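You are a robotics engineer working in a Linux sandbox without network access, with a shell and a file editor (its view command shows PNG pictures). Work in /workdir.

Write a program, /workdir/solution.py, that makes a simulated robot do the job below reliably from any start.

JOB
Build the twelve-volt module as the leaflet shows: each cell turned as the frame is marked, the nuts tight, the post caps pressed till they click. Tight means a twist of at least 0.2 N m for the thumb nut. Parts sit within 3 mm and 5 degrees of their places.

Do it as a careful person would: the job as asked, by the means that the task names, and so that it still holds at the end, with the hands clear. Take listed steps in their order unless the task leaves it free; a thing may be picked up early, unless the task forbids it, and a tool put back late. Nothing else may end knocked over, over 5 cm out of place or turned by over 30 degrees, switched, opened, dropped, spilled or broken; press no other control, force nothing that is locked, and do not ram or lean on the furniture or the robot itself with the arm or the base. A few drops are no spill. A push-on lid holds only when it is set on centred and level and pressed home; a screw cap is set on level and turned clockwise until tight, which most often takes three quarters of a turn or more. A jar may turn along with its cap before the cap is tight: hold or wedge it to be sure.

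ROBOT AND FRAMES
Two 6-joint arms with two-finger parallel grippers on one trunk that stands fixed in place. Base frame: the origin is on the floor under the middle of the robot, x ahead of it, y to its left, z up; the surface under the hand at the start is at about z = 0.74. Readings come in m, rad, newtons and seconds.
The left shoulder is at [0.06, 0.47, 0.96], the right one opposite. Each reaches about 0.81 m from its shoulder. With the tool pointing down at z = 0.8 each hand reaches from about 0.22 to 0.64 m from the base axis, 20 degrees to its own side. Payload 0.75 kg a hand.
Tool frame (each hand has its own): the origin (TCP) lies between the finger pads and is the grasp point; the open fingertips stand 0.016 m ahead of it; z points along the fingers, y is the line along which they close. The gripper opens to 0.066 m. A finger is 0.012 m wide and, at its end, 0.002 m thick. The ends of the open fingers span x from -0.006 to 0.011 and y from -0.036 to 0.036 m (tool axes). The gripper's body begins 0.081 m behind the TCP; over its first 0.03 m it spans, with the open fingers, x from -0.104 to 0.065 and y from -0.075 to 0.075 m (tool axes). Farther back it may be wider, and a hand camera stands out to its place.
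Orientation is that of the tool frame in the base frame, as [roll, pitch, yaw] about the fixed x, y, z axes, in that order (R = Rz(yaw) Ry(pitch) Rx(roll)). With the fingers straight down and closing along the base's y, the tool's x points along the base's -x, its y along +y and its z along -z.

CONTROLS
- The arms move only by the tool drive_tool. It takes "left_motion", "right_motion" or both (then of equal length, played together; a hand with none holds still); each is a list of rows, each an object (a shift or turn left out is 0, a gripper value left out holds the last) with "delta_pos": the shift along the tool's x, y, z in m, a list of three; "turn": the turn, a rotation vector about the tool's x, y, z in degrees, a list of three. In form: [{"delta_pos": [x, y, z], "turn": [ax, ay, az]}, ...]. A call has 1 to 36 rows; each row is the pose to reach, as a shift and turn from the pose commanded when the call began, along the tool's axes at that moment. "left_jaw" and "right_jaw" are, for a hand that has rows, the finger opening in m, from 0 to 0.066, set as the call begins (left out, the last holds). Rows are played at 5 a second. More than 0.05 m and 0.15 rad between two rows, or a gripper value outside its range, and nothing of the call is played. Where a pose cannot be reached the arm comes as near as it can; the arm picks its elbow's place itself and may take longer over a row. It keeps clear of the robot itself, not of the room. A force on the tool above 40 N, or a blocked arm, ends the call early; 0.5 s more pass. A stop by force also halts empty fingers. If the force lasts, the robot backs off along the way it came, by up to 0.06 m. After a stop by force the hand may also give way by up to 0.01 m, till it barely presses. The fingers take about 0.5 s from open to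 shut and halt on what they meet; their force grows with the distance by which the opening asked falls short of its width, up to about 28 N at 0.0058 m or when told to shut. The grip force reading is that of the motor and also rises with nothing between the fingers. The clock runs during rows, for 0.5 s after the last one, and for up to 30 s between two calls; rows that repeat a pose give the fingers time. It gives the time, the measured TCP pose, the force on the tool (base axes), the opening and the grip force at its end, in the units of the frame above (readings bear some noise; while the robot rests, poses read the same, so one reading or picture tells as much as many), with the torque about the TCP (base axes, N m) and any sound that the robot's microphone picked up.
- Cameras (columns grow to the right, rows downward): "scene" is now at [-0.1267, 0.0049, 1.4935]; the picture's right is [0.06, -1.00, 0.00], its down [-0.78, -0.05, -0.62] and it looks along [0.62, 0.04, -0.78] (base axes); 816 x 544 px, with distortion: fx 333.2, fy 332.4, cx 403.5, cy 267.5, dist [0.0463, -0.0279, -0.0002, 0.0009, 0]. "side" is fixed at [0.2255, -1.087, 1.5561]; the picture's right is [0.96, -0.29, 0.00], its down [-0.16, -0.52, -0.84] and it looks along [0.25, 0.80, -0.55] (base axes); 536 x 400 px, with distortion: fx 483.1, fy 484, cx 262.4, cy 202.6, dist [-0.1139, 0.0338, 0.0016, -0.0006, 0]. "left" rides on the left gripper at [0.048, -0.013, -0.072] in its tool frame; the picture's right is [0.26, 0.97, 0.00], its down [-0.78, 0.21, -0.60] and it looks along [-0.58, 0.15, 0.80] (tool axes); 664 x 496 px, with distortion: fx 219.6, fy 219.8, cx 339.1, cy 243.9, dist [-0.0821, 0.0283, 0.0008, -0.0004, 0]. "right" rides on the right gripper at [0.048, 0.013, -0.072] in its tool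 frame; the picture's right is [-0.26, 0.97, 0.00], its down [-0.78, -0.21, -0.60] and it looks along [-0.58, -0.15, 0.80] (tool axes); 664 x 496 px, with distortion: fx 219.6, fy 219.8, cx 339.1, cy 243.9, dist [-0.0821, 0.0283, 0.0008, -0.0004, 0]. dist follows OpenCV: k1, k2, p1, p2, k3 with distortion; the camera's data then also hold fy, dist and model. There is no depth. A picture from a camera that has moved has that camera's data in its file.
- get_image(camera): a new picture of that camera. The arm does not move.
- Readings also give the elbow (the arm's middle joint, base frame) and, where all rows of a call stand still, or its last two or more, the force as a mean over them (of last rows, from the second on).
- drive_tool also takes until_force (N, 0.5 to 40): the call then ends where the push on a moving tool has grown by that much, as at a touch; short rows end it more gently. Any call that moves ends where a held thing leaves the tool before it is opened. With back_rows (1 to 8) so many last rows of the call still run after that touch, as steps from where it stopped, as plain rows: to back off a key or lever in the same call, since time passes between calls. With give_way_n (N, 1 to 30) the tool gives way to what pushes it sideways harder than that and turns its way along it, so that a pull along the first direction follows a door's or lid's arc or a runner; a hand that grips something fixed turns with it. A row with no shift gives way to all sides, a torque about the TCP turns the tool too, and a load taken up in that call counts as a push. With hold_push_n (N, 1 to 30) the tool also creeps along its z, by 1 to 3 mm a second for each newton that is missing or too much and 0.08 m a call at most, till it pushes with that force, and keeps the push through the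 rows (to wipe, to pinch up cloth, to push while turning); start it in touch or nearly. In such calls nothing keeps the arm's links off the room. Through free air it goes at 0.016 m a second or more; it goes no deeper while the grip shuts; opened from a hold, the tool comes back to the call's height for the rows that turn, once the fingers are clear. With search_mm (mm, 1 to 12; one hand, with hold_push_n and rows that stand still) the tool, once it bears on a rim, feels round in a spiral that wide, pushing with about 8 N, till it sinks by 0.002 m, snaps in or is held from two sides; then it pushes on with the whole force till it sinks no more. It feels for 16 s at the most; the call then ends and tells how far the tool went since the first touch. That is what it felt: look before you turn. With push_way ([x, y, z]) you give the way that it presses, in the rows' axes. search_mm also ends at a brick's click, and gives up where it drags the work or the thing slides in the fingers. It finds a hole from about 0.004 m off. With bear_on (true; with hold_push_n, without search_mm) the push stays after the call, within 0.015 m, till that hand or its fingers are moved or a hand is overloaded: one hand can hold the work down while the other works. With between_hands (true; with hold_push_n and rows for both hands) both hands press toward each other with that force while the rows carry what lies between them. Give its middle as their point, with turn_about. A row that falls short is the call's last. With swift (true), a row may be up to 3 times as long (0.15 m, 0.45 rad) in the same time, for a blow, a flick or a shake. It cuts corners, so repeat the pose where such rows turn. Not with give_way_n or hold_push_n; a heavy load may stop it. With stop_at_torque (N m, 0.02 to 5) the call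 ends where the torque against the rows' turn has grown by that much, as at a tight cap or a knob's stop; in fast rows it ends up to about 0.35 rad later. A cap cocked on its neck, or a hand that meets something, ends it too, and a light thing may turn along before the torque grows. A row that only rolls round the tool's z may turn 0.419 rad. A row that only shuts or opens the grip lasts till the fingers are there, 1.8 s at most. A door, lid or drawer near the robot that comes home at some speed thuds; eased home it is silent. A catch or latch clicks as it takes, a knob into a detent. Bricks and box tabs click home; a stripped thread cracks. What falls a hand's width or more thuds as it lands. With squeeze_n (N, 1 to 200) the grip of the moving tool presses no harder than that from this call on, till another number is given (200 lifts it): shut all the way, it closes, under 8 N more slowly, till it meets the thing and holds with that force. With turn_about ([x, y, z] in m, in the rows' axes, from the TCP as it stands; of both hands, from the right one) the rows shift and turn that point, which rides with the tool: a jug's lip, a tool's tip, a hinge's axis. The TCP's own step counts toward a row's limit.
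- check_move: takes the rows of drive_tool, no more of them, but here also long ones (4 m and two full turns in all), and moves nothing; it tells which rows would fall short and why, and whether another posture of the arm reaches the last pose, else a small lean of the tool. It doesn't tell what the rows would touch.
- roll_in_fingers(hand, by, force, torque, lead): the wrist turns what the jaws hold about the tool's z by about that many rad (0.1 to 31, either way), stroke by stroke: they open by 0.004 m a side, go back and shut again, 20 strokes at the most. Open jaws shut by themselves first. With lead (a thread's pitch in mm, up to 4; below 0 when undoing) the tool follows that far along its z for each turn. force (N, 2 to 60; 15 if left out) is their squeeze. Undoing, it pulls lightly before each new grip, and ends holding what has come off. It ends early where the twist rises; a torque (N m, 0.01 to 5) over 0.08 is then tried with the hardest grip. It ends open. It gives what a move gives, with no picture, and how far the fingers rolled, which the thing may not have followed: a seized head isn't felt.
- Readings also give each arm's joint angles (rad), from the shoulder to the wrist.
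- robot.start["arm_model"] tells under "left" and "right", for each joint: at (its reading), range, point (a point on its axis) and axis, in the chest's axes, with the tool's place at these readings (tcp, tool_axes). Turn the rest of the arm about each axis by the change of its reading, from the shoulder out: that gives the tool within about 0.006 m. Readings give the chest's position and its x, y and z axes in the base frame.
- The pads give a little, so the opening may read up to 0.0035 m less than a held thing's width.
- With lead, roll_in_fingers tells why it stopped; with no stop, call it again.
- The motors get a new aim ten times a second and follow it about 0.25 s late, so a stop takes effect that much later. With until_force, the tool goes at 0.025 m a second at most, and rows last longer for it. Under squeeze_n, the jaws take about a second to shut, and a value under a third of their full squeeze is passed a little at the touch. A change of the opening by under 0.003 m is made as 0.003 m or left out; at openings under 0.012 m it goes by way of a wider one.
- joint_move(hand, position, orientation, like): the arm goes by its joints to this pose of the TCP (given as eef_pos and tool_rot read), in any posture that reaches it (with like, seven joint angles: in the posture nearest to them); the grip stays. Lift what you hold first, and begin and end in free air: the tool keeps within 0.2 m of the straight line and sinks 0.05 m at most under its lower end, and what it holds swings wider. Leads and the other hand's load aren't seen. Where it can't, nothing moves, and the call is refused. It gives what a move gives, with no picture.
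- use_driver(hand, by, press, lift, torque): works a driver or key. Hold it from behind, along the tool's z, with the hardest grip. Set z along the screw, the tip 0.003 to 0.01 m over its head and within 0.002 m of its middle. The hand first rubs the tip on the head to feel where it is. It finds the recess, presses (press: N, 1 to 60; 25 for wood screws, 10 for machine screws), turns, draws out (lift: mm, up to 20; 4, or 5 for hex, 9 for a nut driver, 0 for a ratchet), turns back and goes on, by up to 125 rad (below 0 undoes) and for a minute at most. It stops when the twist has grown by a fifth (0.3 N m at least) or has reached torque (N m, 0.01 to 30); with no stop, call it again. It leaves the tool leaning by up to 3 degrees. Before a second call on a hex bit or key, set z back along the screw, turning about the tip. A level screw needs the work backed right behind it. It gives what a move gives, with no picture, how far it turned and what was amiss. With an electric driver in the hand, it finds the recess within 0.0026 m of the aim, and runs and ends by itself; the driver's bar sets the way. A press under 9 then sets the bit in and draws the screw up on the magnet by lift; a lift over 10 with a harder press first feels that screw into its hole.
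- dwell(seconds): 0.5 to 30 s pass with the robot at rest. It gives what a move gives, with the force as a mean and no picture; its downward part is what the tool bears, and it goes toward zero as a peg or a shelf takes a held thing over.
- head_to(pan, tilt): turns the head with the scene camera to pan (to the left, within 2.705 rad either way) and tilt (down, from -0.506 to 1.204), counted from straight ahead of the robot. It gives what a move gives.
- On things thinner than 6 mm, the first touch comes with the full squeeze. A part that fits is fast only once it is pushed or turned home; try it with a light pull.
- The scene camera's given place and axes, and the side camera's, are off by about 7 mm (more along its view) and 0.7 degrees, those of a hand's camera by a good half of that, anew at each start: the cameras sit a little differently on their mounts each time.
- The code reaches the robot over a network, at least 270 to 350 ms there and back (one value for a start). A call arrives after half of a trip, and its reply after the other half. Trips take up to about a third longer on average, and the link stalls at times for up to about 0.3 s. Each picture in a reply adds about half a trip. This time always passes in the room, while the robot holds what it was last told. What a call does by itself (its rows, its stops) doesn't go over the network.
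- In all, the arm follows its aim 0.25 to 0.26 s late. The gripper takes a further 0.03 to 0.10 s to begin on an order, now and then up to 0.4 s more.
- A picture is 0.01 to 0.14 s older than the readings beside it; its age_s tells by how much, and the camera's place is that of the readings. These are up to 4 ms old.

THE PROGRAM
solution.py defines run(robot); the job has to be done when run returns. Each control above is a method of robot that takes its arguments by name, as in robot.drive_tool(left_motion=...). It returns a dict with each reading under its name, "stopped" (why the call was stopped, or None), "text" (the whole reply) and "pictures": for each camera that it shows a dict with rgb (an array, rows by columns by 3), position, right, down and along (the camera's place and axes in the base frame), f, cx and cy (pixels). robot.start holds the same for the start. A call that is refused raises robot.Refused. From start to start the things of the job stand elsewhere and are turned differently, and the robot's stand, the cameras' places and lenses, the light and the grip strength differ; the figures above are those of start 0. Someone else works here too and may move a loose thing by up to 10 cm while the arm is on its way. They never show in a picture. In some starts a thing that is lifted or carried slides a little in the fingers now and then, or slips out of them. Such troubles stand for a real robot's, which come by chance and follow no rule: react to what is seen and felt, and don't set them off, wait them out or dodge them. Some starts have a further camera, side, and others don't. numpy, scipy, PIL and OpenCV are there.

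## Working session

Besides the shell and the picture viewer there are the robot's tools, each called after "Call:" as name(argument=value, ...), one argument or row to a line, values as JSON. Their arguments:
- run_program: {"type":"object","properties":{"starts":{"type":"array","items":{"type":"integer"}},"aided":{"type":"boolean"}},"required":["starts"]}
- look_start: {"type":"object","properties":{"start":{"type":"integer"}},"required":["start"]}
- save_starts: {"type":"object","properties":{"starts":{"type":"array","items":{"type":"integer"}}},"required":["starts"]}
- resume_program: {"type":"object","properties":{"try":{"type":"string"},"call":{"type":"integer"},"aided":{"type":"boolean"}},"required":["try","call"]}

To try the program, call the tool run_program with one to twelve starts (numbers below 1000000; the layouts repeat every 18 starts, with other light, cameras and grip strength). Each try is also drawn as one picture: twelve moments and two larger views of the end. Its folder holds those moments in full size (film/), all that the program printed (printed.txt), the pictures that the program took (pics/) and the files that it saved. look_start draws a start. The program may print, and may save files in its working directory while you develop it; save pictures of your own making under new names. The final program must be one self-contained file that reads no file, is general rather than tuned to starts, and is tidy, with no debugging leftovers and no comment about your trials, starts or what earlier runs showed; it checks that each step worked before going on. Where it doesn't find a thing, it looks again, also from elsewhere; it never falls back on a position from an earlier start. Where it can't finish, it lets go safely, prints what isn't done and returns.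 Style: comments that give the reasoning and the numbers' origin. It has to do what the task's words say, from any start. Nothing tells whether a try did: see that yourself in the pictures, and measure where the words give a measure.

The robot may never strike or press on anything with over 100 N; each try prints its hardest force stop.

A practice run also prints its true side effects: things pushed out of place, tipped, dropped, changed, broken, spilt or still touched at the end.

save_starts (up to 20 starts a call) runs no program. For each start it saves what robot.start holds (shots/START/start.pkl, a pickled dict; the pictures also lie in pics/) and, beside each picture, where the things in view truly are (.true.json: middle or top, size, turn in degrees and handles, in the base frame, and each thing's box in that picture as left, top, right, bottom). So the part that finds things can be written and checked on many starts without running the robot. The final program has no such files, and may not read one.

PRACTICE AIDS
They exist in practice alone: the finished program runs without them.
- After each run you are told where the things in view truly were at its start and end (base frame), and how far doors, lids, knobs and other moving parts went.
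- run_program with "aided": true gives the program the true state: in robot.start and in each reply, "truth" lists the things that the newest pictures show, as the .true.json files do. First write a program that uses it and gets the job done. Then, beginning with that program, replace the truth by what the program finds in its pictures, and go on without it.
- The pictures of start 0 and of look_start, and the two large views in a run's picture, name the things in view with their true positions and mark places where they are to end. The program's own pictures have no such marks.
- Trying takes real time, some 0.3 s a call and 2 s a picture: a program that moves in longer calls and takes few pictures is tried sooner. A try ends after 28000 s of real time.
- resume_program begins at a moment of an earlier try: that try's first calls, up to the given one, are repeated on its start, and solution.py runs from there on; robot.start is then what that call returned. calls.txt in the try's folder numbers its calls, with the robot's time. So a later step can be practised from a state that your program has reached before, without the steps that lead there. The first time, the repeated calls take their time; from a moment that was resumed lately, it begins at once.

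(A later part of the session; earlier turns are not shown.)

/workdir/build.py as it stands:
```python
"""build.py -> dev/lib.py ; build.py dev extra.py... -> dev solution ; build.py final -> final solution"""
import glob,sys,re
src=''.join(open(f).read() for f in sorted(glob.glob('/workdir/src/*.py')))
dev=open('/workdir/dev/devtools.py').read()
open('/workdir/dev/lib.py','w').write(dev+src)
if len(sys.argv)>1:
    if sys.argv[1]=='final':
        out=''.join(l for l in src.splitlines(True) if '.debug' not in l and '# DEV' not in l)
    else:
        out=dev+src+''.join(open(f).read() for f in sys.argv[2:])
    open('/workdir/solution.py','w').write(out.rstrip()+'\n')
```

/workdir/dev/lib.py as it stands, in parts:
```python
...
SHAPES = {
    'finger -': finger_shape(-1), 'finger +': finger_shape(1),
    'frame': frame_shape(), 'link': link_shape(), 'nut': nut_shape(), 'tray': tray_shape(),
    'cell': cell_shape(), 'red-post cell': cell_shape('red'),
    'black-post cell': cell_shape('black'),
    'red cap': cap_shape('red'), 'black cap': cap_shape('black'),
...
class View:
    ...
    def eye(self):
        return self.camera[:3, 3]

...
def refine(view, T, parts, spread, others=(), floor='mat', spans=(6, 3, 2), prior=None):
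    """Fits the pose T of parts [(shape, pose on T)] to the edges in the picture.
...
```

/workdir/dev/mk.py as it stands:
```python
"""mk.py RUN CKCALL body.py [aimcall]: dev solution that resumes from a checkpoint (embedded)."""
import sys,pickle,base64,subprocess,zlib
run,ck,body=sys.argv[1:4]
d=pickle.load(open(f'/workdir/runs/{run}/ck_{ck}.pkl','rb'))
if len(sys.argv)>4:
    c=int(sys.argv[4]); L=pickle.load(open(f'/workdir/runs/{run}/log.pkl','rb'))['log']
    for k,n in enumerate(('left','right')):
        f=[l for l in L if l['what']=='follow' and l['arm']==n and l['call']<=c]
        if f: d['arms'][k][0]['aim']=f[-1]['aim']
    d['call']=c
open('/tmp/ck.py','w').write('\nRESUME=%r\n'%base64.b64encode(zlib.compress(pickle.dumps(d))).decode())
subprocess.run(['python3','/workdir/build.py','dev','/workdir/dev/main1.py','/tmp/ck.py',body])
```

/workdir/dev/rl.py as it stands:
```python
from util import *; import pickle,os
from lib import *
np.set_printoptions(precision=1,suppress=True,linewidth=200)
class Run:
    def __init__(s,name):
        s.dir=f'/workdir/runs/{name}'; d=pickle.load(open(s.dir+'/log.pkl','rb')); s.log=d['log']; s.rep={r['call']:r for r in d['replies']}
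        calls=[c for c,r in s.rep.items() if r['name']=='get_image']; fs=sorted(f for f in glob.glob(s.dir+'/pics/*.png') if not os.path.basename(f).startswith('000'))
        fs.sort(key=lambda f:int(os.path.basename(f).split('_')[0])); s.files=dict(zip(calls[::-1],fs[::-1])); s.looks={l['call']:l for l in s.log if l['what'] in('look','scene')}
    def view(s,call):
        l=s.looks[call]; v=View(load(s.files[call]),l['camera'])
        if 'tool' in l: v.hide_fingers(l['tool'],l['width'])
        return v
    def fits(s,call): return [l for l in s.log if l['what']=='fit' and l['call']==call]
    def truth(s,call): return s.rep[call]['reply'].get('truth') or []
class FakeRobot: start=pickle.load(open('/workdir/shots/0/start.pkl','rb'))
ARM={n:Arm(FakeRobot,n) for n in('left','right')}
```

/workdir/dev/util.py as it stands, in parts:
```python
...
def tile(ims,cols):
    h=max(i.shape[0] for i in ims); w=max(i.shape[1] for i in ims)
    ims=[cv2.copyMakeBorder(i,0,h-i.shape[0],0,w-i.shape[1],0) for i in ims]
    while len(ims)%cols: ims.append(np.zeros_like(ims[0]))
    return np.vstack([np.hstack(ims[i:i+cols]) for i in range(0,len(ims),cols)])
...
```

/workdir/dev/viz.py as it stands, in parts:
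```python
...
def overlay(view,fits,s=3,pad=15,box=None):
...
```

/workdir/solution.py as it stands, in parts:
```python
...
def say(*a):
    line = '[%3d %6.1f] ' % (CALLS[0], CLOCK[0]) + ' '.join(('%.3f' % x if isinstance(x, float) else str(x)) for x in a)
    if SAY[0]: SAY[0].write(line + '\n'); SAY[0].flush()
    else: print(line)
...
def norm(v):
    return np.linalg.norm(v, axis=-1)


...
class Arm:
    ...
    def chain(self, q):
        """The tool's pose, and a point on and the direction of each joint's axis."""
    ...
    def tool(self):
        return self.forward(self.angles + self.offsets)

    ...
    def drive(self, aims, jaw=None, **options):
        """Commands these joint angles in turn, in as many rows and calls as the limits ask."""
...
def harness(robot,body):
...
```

```bash
cd /workdir; cat runs/012_start5/say.txt | cut -c1-200
```

```text
[110  205.8] drag 0.00 dz 0.0 rt 0.584 rw 0.533 play [-1.74  5.39 -0.3  -2.54  4.81  3.08] [-5.3, -0.7, 4.8] [-0.03, -0.28, -0.06]
[111  207.3]    lift 50 dz 0.2 rt 0.584 rw 0.533 play [-1.93 49.34  0.25 -2.49  4.92  2.87] [6.1, -0.6, -5.7] [0.02, -0.3, -0.05]
[112  208.8]    lift 70 dz 0.4 rt 0.584 rw 0.533 play [-1.74 68.31  1.51 -2.54  4.7   3.08] [16.1, -0.1, -9.2] [0.04, 0.09, 0.01]
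[113  210.2]    lift 90 dz 10.8 rt 0.586 rw 0.531 play [-2.17 70.71  1.21 -0.96  4.61  2.31] [16.0, 0.6, -10.3] [0.02, 0.02, 0.0]
[114  211.7]    lift 110 dz 21.5 rt 0.588 rw 0.530 play [-2.4  71.06  3.7  -0.11  4.7   0.26] [13.1, -0.5, -9.8] [0.01, -0.09, 0.0]
[115  213.2]    lift 130 dz 33.4 rt 0.590 rw 0.528 play [-1.76 70.8   3.95 -2.47  5.34  3.03] [15.4, 0.2, -9.4] [0.01, 0.1, -0.01]
[116  214.7]    relax dz 0.2 rt 0.583 rw 0.531 play [-1.46 14.37  9.4  -2.91  2.72  3.48] [-9.9, -0.9, -0.5] [0.0, -0.07, -0.03]
[117  216.3] drag 0.02 dz 0.1 rt 0.565 rw 0.514 play [ 2.62 52.88 -9.43 -6.58  8.73  6.98] [17.4, 0.0, -3.6] [-0.07, 0.33, 0.03]
[118  217.8]    lift 50 dz 0.2 rt 0.565 rw 0.513 play [ 2.33 47.4  -4.5  -6.12  4.42  6.41] [14.9, 0.3, -3.6] [-0.04, 0.34, 0.03]
[119  219.3]    lift 70 dz 0.2 rt 0.564 rw 0.513 play [ 2.62 65.53 -1.33 -6.54  5.1   6.9 ] [16.9, 0.9, -8.2] [-0.02, 0.06, 0.02]
[120  220.7]    lift 90 dz 7.7 rt 0.565 rw 0.511 play [ 2.59 70.16  2.58 -7.08  3.41  7.64] [10.4, -0.7, -10.3] [-0.02, -0.18, -0.05]
[121  222.2]    lift 110 dz 18.2 rt 0.567 rw 0.510 play [ 1.78 71.71  2.46 -4.71  5.04  4.  ] [6.0, 1.2, -10.8] [-0.05, -0.23, -0.02]
[122  223.6]    lift 130 dz 30.3 rt 0.569 rw 0.508 play [ 1.07 68.68  5.18 -4.05  6.27  3.62] [8.1, -0.2, -10.9] [-0.02, -0.21, 0.01]
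[123  225.1]    relax dz 0.1 rt 0.563 rw 0.512 play [ 1.64 12.06  5.62 -6.16  1.64  5.67] [-0.1, 0.8, 1.7] [-0.07, 0.4, 0.01]
[124  226.7] drag 0.04 dz 0.1 rt 0.545 rw 0.494 play [ 2.01 50.79 -8.26 -6.46  8.22  6.48] [15.0, -0.9, -3.6] [-0.01, 0.26, 0.0]
[125  228.2]    lift 50 dz 0.1 rt 0.544 rw 0.493 play [ 1.71 46.55 -1.41 -5.93  2.84  5.82] [14.4, 0.6, -3.8] [-0.02, 0.38, 0.05]
[126  229.7]    lift 70 dz 0.1 rt 0.543 rw 0.492 play [ 1.81 64.2   2.62 -6.31  3.15  6.11] [15.9, 0.6, -8.9] [-0.02, 0.17, 0.0]
[127  231.2]    lift 90 dz 10.6 rt 0.545 rw 0.491 play [ 1.34 63.53  5.3  -4.52  3.16  5.02] [16.5, -0.7, -8.0] [-0.03, 0.3, 0.0]
[128  232.8]    lift 110 dz 22.3 rt 0.548 rw 0.489 play [ 1.84 60.98  7.79 -6.37 -0.1   7.56] [14.0, 0.0, -9.1] [0.0, 0.28, 0.03]
[129  234.3]    lift 130 dz 30.1 rt 0.549 rw 0.487 play [ 1.83 66.67  7.45 -6.34  2.41  6.1 ] [7.7, 0.9, -10.4] [-0.02, -0.24, 0.01]
[130  235.7]    relax dz 0.3 rt 0.542 rw 0.491 play [ 1.91 11.12  7.62 -6.66  1.21  7.4 ] [0.6, -0.6, -0.4] [-0.01, 0.23, 0.0]
[131  237.4] drag 0.06 dz -0.0 rt 0.525 rw 0.473 play [ 1.47 47.33 -2.96 -5.9   0.98  6.74] [14.8, 0.4, -3.5] [-0.08, 0.32, 0.0]
[132  238.9]    lift 50 dz 0.1 rt 0.525 rw 0.473 play [ 1.47 48.68 -0.9  -5.88  0.25  6.72] [9.2, 0.1, -7.6] [-0.02, -0.23, 0.03]
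[133  240.4]    lift 70 dz 1.9 rt 0.524 rw 0.473 play [ 1.47 64.64 -0.48 -5.95  3.86  6.81] [12.1, -0.2, -11.2] [-0.04, -0.22, 0.0]
[134  241.9]    lift 90 dz 12.2 rt 0.526 rw 0.471 play [ 1.87 62.83  3.48 -6.73  2.5   7.43] [10.5, -0.3, -9.8] [0.01, -0.21, 0.0]
[135  243.4]    lift 110 dz 23.0 rt 0.528 rw 0.469 play [ 1.39 62.49  2.68 -6.36  5.53  7.37] [11.3, -0.1, -10.1] [-0.01, 0.04, 0.02]
[136  244.8]    lift 130 dz 33.8 rt 0.530 rw 0.467 play [ 1.86 61.54  3.63 -8.89  5.19 10.42] [13.9, 0.8, -9.4] [0.0, 0.22, 0.01]
[137  246.3]    relax dz 0.7 rt 0.523 rw 0.472 play [ 1.78 13.95  5.09 -6.36  0.96  7.31] [0.8, -0.8, -0.8] [0.02, 0.25, 0.01]
[138  247.9] drag 0.08 dz -0.1 rt 0.506 rw 0.455 play [  1.59  50.3  -11.29  -7.49   7.86  10.16] [15.9, 0.7, -6.0] [-0.07, 0.18, 0.0]
[139  249.4]    lift 50 dz 0.2 rt 0.506 rw 0.454 play [ 1.36 47.8  -8.48 -7.39  7.24  9.87] [15.3, -0.6, -5.1] [-0.05, 0.23, 0.0]
[140  250.8]    lift 70 dz 0.4 rt 0.503 rw 0.452 play [ 1.75 61.01  3.35 -7.24  1.21 10.08] [14.2, -0.2, -10.3] [-0.03, 0.17, 0.03]
[141  252.3]    lift 90 dz 11.0 rt 0.506 rw 0.450 play [ 1.42 59.27  4.71 -7.46  0.39  9.65] [12.6, 0.0, -10.7] [0.0, -0.02, 0.03]
[142  253.8]    lift 110 dz 19.6 rt 0.507 rw 0.449 play [ 1.89 61.16  6.08 -7.81  3.    9.93] [9.7, 0.3, -10.4] [0.01, 0.13, 0.04]
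[143  255.3]    lift 130 dz 30.7 rt 0.510 rw 0.447 play [ 1.32 60.11  4.91 -4.84  4.31  6.98] [12.0, 0.3, -9.3] [0.0, 0.16, 0.02]
[144  256.8]    relax dz 0.5 rt 0.502 rw 0.451 play [ 1.31  7.52  9.73 -7.   -3.67 10.45] [2.2, -1.1, -0.5] [-0.03, 0.23, -0.03]
```

```bash
cd /workdir; cat > dev/exp3.py <<'E'
def body(job):
    A=job.left; T0=A.tool; u=(T0[:3,3]-A.shoulder)*[1,1,0]; u/=norm(u)
    def show(tag,r):
        T,P,_=A.chain(A.angles); say(tag,'dz %.1f rt %.3f rw %.3f'%((A.tool[2,3]-T0[2,3])*1e3,(T[:3,3]-A.shoulder)@u,(P[3]-A.shoulder)@u),'play',(A.angles-A.aim)*1e3,r['left_force'],r['left_moment'])
    q=A.angles.copy(); base=A.aim.copy()
    for step in (5,10,15,20,30):
        aims=[]
        for d in np.r_[30,60,np.arange(60+step,181,step)]:
            aim=base.copy(); aim[1]=q[1]-d*1e-3; aims.append(aim)
        r=A.drive(aims); show('lift at %d'%step,r)
        if not r['stopped']:
            r=A.drive([A.aim]*3); show('   rest',r)
        aim=base.copy(); aim[1]=q[1]-.015; r=A.drive(list(np.linspace(A.aim,aim,9))[1:]); show('   down',r)
def run(robot): harness(robot,body)
E
python3 dev/mk.py 011_start5 99 dev/exp3.py 109; cp solution.py /tmp/s5.py; ls runs/011_start0
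```

```text
calls.txt
ck_30.pkl
film
film.png
log.pkl
pics
printed.txt
say.txt
solution.py
```

Call:
resume_program(
  try="011_start5",
  call=109,
)

```text
start 5: the program ran to its end; ended at 240 s after 14 calls; force stops 0; side effects: wj prism is still touched; picture: runs/013_start5/film.png
truly, at the start (base frame, m): module frame middle [0.554, 0.14, 0.762], turned -105.0 degrees; red-post cell middle [0.54, 0.314, 0.793], turned -85.0 degrees; two-stud cell middle [0.587, 0.389, 0.79], turned 108.0 degrees; two-stud cell middle [0.646, 0.472, 0.79], turned -88.0 degrees; black-post cell middle [0.485, 0.485, 0.793], turned -93.0 degrees; sleeved copper link middle [0.627, -0.154, 0.747], turned -72.0 degrees; sleeved copper link middle [0.636, -0.255, 0.747], turned -93.0 degrees; sleeved copper link middle [0.396, -0.178, 0.747], turned -52.0 degrees; thumb nut middle [0.495, -0.048, 0.753], turned -87.0 degrees; thumb nut middle [0.497, -0.098, 0.753], turned -87.0 degrees; thumb nut middle [0.5, -0.148, 0.753], turned -87.0 degrees; thumb nut middle [0.547, -0.046, 0.753], turned -87.0 degrees; thumb nut middle [0.549, -0.096, 0.753], turned -87.0 degrees; thumb nut middle [0.552, -0.146, 0.753], turned -87.0 degrees; red post cap middle [0.425, 0.022, 0.753], turned -78.0 degrees; black post cap middle [0.395, 0.158, 0.753], turned -64.0 degrees
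truly, at the end (base frame, m): module frame middle [0.462, 0.17, 0.762], turned -103.0 degrees; red-post cell middle [0.484, 0.236, 0.802], turned -103.0 degrees; two-stud cell middle [0.474, 0.191, 0.799], turned 77.0 degrees; two-stud cell middle [0.645, 0.473, 0.792], turned -88.0 degrees; black-post cell middle [0.485, 0.485, 0.793], turned -93.0 degrees; sleeved copper link middle [0.627, -0.154, 0.747], turned -72.0 degrees; sleeved copper link middle [0.636, -0.255, 0.747], turned -93.0 degrees; sleeved copper link middle [0.396, -0.178, 0.747], turned -52.0 degrees; thumb nut middle [0.495, -0.048, 0.753], turned -87.0 degrees; thumb nut middle [0.497, -0.098, 0.753], turned -87.0 degrees; thumb nut middle [0.5, -0.148, 0.753], turned -87.0 degrees; thumb nut middle [0.547, -0.046, 0.753], turned -87.0 degrees; thumb nut middle [0.549, -0.096, 0.753], turned -87.0 degrees; thumb nut middle [0.552, -0.146, 0.753], turned -87.0 degrees; red post cap middle [0.322, 0.296, 0.753], turned -48.0 degrees; black post cap middle [0.322, 0.357, 0.753], turned -49.0 degrees
ended well at 240.2 123
```

```bash
cd /workdir; cat runs/013_start5/say.txt | cut -c1-200; python3 dev/mk.py 011_start0 $(ls runs/011_start0 | grep ck_ | head -1 | tr -dc 0-9) dev/exp3.py 71
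```

```text
[110  210.6] lift at 5 dz 62.0 rt 0.594 rw 0.523 play [-1.3  70.13  7.72 -1.04  4.86  2.69] [9.9, -0.6, -8.6] [0.01, -0.16, -0.02]
[111  212.1]    rest dz 62.8 rt 0.594 rw 0.523 play [-1.11 69.26  6.53 -1.15  6.92  2.96] [11.3, -1.2, -9.9] [0.0, -0.17, 0.01]
[112  214.6]    down dz 0.1 rt 0.583 rw 0.532 play [-0.61  9.93  8.73 -2.86  0.67  4.31] [-7.6, 1.7, 0.5] [-0.02, -0.07, 0.04]
[113  218.3] lift at 10 dz 61.7 rt 0.593 rw 0.523 play [-0.48 69.71  8.8  -1.    7.2   1.46] [10.8, -0.7, -10.0] [0.02, -0.04, -0.02]
[114  219.8]    rest dz 63.1 rt 0.593 rw 0.522 play [-0.86 67.05  9.5  -0.81  6.18  2.04] [13.9, -0.2, -8.3] [-0.01, 0.18, -0.01]
[115  222.2]    down dz -0.1 rt 0.582 rw 0.531 play [-0.47  8.67 11.67 -2.72 -0.01  3.36] [-5.6, 0.3, 0.0] [-0.05, 0.13, -0.02]
[116  225.1] lift at 15 dz 62.1 rt 0.593 rw 0.523 play [-0.95 69.15  8.9  -0.47  5.67  0.77] [9.8, -0.3, -9.1] [-0.02, -0.05, 0.01]
[117  226.5]    rest dz 62.8 rt 0.593 rw 0.522 play [-0.42 68.14  8.55 -0.56  6.04  1.36] [10.5, 0.2, -9.5] [0.01, -0.06, -0.02]
[118  229.0]    down dz 0.1 rt 0.583 rw 0.532 play [ 0.04  9.72  8.77 -3.39  2.82  5.23] [1.8, -0.1, 0.1] [-0.03, 0.3, -0.02]
[119  231.5] lift at 20 dz 60.7 rt 0.593 rw 0.523 play [-0.25 71.67  8.23 -1.84  7.77  3.03] [8.0, 0.0, -9.2] [0.03, -0.08, 0.01]
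[120  233.0]    rest dz 62.0 rt 0.593 rw 0.523 play [-0.53 69.75  7.69 -1.43  8.25  2.61] [7.9, -1.0, -9.7] [0.01, -0.09, -0.04]
[121  235.5]    down dz 0.1 rt 0.582 rw 0.532 play [-0.24  9.95  7.94 -2.38  5.52  4.32] [-0.8, 0.7, 1.7] [-0.12, 0.46, -0.02]
[122  237.8] STOPPED drive_tool stopped in row 6 (left hand): the arm was blocked; the commanded pose is now the measured one
[122  237.8] TEXT drive_tool stops so far: 1 | stopped in row 6 (left hand): the arm was blocked; the commanded pose is now the measured one
[122  237.8] lift at 30 dz 2.5 rt 0.582 rw 0.531 play [0. 0. 0. 0. 0. 0.] [-5.5, 0.7, -3.7] [-0.02, -0.28, 0.0]
[123  240.2] TEXT drive_tool stops so far: 1
[123  240.2]    down dz 2.4 rt 0.583 rw 0.531 play [-0.32  5.64  9.02 -2.68  2.67  4.57] [-3.3, 1.0, -3.8] [-0.01, 0.21, 0.02]
```

Call:
resume_program(
  try="011_start0",
  call=71,
)

```text
start 0: the program ran to its end; ended at 162 s after 10 calls; force stops 3, the hardest at 40 N; side effects: wj prism is still touched; picture: runs/014_start0/film.png
truly, at the start (base frame, m): module frame middle [0.538, 0.013, 0.762], turned -97.0 degrees; red-post cell middle [0.657, 0.208, 0.793], turned -78.0 degrees; two-stud cell middle [0.573, 0.277, 0.79], turned 82.0 degrees; two-stud cell middle [0.585, 0.367, 0.79], turned -96.0 degrees; black-post cell middle [0.719, 0.408, 0.793], turned -74.0 degrees; sleeved copper link middle [0.649, -0.275, 0.747], turned -112.0 degrees; sleeved copper link middle [0.625, -0.39, 0.747], turned -76.0 degrees; sleeved copper link middle [0.438, -0.364, 0.747], turned -71.0 degrees; thumb nut middle [0.522, -0.168, 0.753], turned -89.0 degrees; thumb nut middle [0.522, -0.218, 0.753], turned -89.0 degrees; thumb nut middle [0.523, -0.268, 0.753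], turned -89.0 degrees; thumb nut middle [0.574, -0.168, 0.753], turned -89.0 degrees; thumb nut middle [0.574, -0.218, 0.753], turned -89.0 degrees; thumb nut middle [0.575, -0.268, 0.753], turned -89.0 degrees; red post cap middle [0.403, 0.116, 0.753], turned -88.0 degrees; black post cap middle [0.39, 0.047, 0.753], turned -106.0 degrees
truly, at the end (base frame, m): module frame middle [0.397, 0.171, 0.762], turned -98.0 degrees; red-post cell middle [0.659, 0.208, 0.795], turned -78.0 degrees; two-stud cell middle [0.573, 0.277, 0.79], turned 82.0 degrees; two-stud cell middle [0.585, 0.367, 0.79], turned -96.0 degrees; black-post cell middle [0.719, 0.408, 0.793], turned -74.0 degrees; sleeved copper link middle [0.649, -0.275, 0.747], turned -112.0 degrees; sleeved copper link middle [0.625, -0.39, 0.747], turned -76.0 degrees; sleeved copper link middle [0.438, -0.364, 0.747], turned -71.0 degrees; thumb nut middle [0.522, -0.168, 0.753], turned -89.0 degrees; thumb nut middle [0.522, -0.218, 0.753], turned -89.0 degrees; thumb nut middle [0.523, -0.268, 0.753], turned -89.0 degrees; thumb nut middle [0.574, -0.168, 0.753], turned -89.0 degrees; thumb nut middle [0.574, -0.218, 0.753], turned -89.0 degrees; thumb nut middle [0.575, -0.268, 0.753], turned -89.0 degrees; red post cap middle [0.321, 0.36, 0.753], turned -59.0 degrees; black post cap middle [0.36, 0.4, 0.753], turned -76.0 degrees
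ended well at 161.9 81
```

```bash
cd /workdir; cat runs/014_start0/say.txt | cut -c1-200
```

```text
[ 72  140.5] STOPPED drive_tool stopped in row 21 (left hand): the arm was blocked; the commanded pose is now the measured one
[ 72  140.5] TEXT drive_tool stops so far: 1 | stopped in row 21 (left hand): the arm was blocked; the commanded pose is now the measured one
[ 72  140.5] lift at 5 dz 1.5 rt 0.651 rw 0.543 play [0. 0. 0. 0. 0. 0.] [2.8, -1.9, -3.0] [0.07, -0.04, -0.05]
[ 73  142.9] TEXT drive_tool stops so far: 1
[ 73  142.9]    down dz 0.6 rt 0.651 rw 0.542 play [-0.47 12.62  7.77 -0.2  -0.1  -0.82] [6.1, -5.4, -3.9] [0.03, 0.2, 0.19]
[ 74  145.6] STOPPED drive_tool stopped in row 10 (left hand): the arm was blocked; the commanded pose is now the measured one
[ 74  145.6] TEXT drive_tool stops so far: 2 | stopped in row 10 (left hand): the arm was blocked; the commanded pose is now the measured one
[ 74  145.6] lift at 10 dz 0.8 rt 0.651 rw 0.543 play [0. 0. 0. 0. 0. 0.] [1.9, -1.1, -3.6] [-0.08, -0.11, -0.18]
[ 75  148.1] TEXT drive_tool stops so far: 2
[ 75  148.1]    down dz 1.3 rt 0.651 rw 0.543 play [-0.55 11.72  6.1  -2.72  6.32 -0.04] [6.0, -3.4, -4.7] [0.1, 0.22, 0.19]
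[ 76  150.4] STOPPED drive_tool stopped in row 8 (left hand): the force on the tool passed its limit at 40 N (the readings are from after the stop); the commanded pose is now the measured one
[ 76  150.4] TEXT drive_tool stops so far: 3, the hardest at 40 N | stopped in row 8 (left hand): the force on the tool passed its limit at 40 N (the readings are from after the stop); the commanded p
[ 76  150.4] lift at 15 dz 1.0 rt 0.651 rw 0.542 play [0. 0. 0. 0. 0. 0.] [1.8, -1.1, -3.6] [-0.01, -0.07, -0.1]
[ 77  152.9] TEXT drive_tool stops so far: 3, the hardest at 40 N
[ 77  152.9]    down dz 0.9 rt 0.651 rw 0.542 play [-0.71 11.36  8.19 -2.82  2.98 -3.87] [-0.6, -0.5, -5.2] [0.07, 0.15, 0.15]
[ 78  155.1] STOPPED drive_tool stopped in row 8 (left hand): the force on the tool passed its limit at 40 N (the readings are from after the stop); the commanded pose is now the measured one
[ 78  155.1] TEXT drive_tool stops so far: 4, the hardest at 40 N | stopped in row 8 (left hand): the force on the tool passed its limit at 40 N (the readings are from after the stop); the commanded p
[ 78  155.1] lift at 20 dz 2.9 rt 0.652 rw 0.543 play [0. 0. 0. 0. 0. 0.] [2.4, -1.7, -3.2] [0.02, -0.07, -0.11]
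[ 79  157.6] TEXT drive_tool stops so far: 4, the hardest at 40 N
[ 79  157.6]    down dz 2.5 rt 0.652 rw 0.543 play [-0.09 12.06  2.4  -2.35  5.83 -2.27] [-3.8, 1.4, -4.9] [-0.07, -0.01, -0.08]
[ 80  159.5] STOPPED drive_tool stopped in row 6 (left hand): the force on the tool passed its limit at 40 N (the readings are from after the stop); the commanded pose is now the measured one
[ 80  159.5] TEXT drive_tool stops so far: 5, the hardest at 40 N | stopped in row 6 (left hand): the force on the tool passed its limit at 40 N (the readings are from after the stop); the commanded p
[ 80  159.5] lift at 30 dz 1.6 rt 0.651 rw 0.542 play [0. 0. 0. 0. 0. 0.] [2.0, -1.3, -3.1] [-0.05, -0.09, -0.15]
[ 81  161.9] TEXT drive_tool stops so far: 5, the hardest at 40 N
[ 81  161.9]    down dz 1.6 rt 0.651 rw 0.543 play [-0.06 10.42  6.65 -6.54  6.71  4.32] [-9.6, 6.0, -3.7] [-0.19, -0.06, -0.09]
```

```bash
cd /workdir/dev; cat > v2.py <<'E'
from rl import *; from viz import *
import sys
ims=[]
for a in sys.argv[1:]:
    n,c,*o=a.split(':'); r=Run(n); c=int(c); v=r.view(c); fs=[]
    for f in r.fits(int(o[0]) if o else c):
        g=refine(v,f['T'],[(SHAPES[f['kind']],np.eye(4))],[.003,.003,.002,.01,.01,.03],spans=(8,4,2)); fs.append(g); print(a,f['kind'],f['support'],g.support,g.count)
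    ims.append(overlay(v,fs,s=640,pad=25))
cv2.imwrite('/tmp/v.png',tile(ims,2))
E
python3 v2.py 011_start5:101:105 011_start5:107 011_start0:69 011_start3:69; grep -v seen ../runs/011_start1/say.txt | grep -B12 Traceback | cut -c1-200
```

```text
011_start5:101:105 cell 0.7422680412371134 0.6682242990654206 214
011_start5:107 cell 0.7395833333333334 0.7395833333333334 192
011_start0:69 red-post cell 0.7875 0.775 160
011_start3:69 red-post cell 0.7024793388429752 0.7024793388429752 121
[ 64  134.7]    spot 0.030 0.525 0.335 403 [ 9.42 19.62  0.01 -0.52  0.36 -0.64]
[ 64  134.7]    spot 0.140 0.540 0.313 387 [ 8.95 31.87  1.28  0.89  0.67  1.12]
[ 64  134.7]    spot 0.140 0.369 0.104 230 [-55.46 125.36   0.6   -0.04  -0.11  90.54]
[ 64  134.7]    spot 0.140 0.331 0.080 200 [-58.65 -72.38   0.17  -0.52   0.08 -99.04]
[ 64  134.7] bring red-post cell left 15 [568.29 218.35 740.  ] -> [480. 360. 740.]
[ 66  140.4]    direct red-post cell 0.622 225 [-1.15 -4.9   0.67 -0.06  0.1   0.99]
[ 66  140.4]    spot 0.030 0.744 0.622 225 [-1.15 -4.91  0.66 -0.07  0.11  0.99]
[ 66  140.4]    spot 0.030 0.223 0.295 149 [-19.5  -18.37   1.69   0.09  -0.36   0.88]
[ 66  140.4]    spot 0.140 0.744 0.622 225 [-1.15 -4.91  0.66 -0.07  0.11  0.99]
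[ 66  140.4]    spot 0.140 0.450 0.634 172 [ 18.67  88.88  -0.52  -0.75  -0.55 138.1 ]
[ 66  140.4]    spot 0.140 0.358 0.144 187 [-56.56 -10.52  -0.24   0.27   0.24 121.1 ]
[ 66  140.4] MOVED the red-post cell stands elsewhere
[ 66  140.4] Traceback (most recent call last):
```

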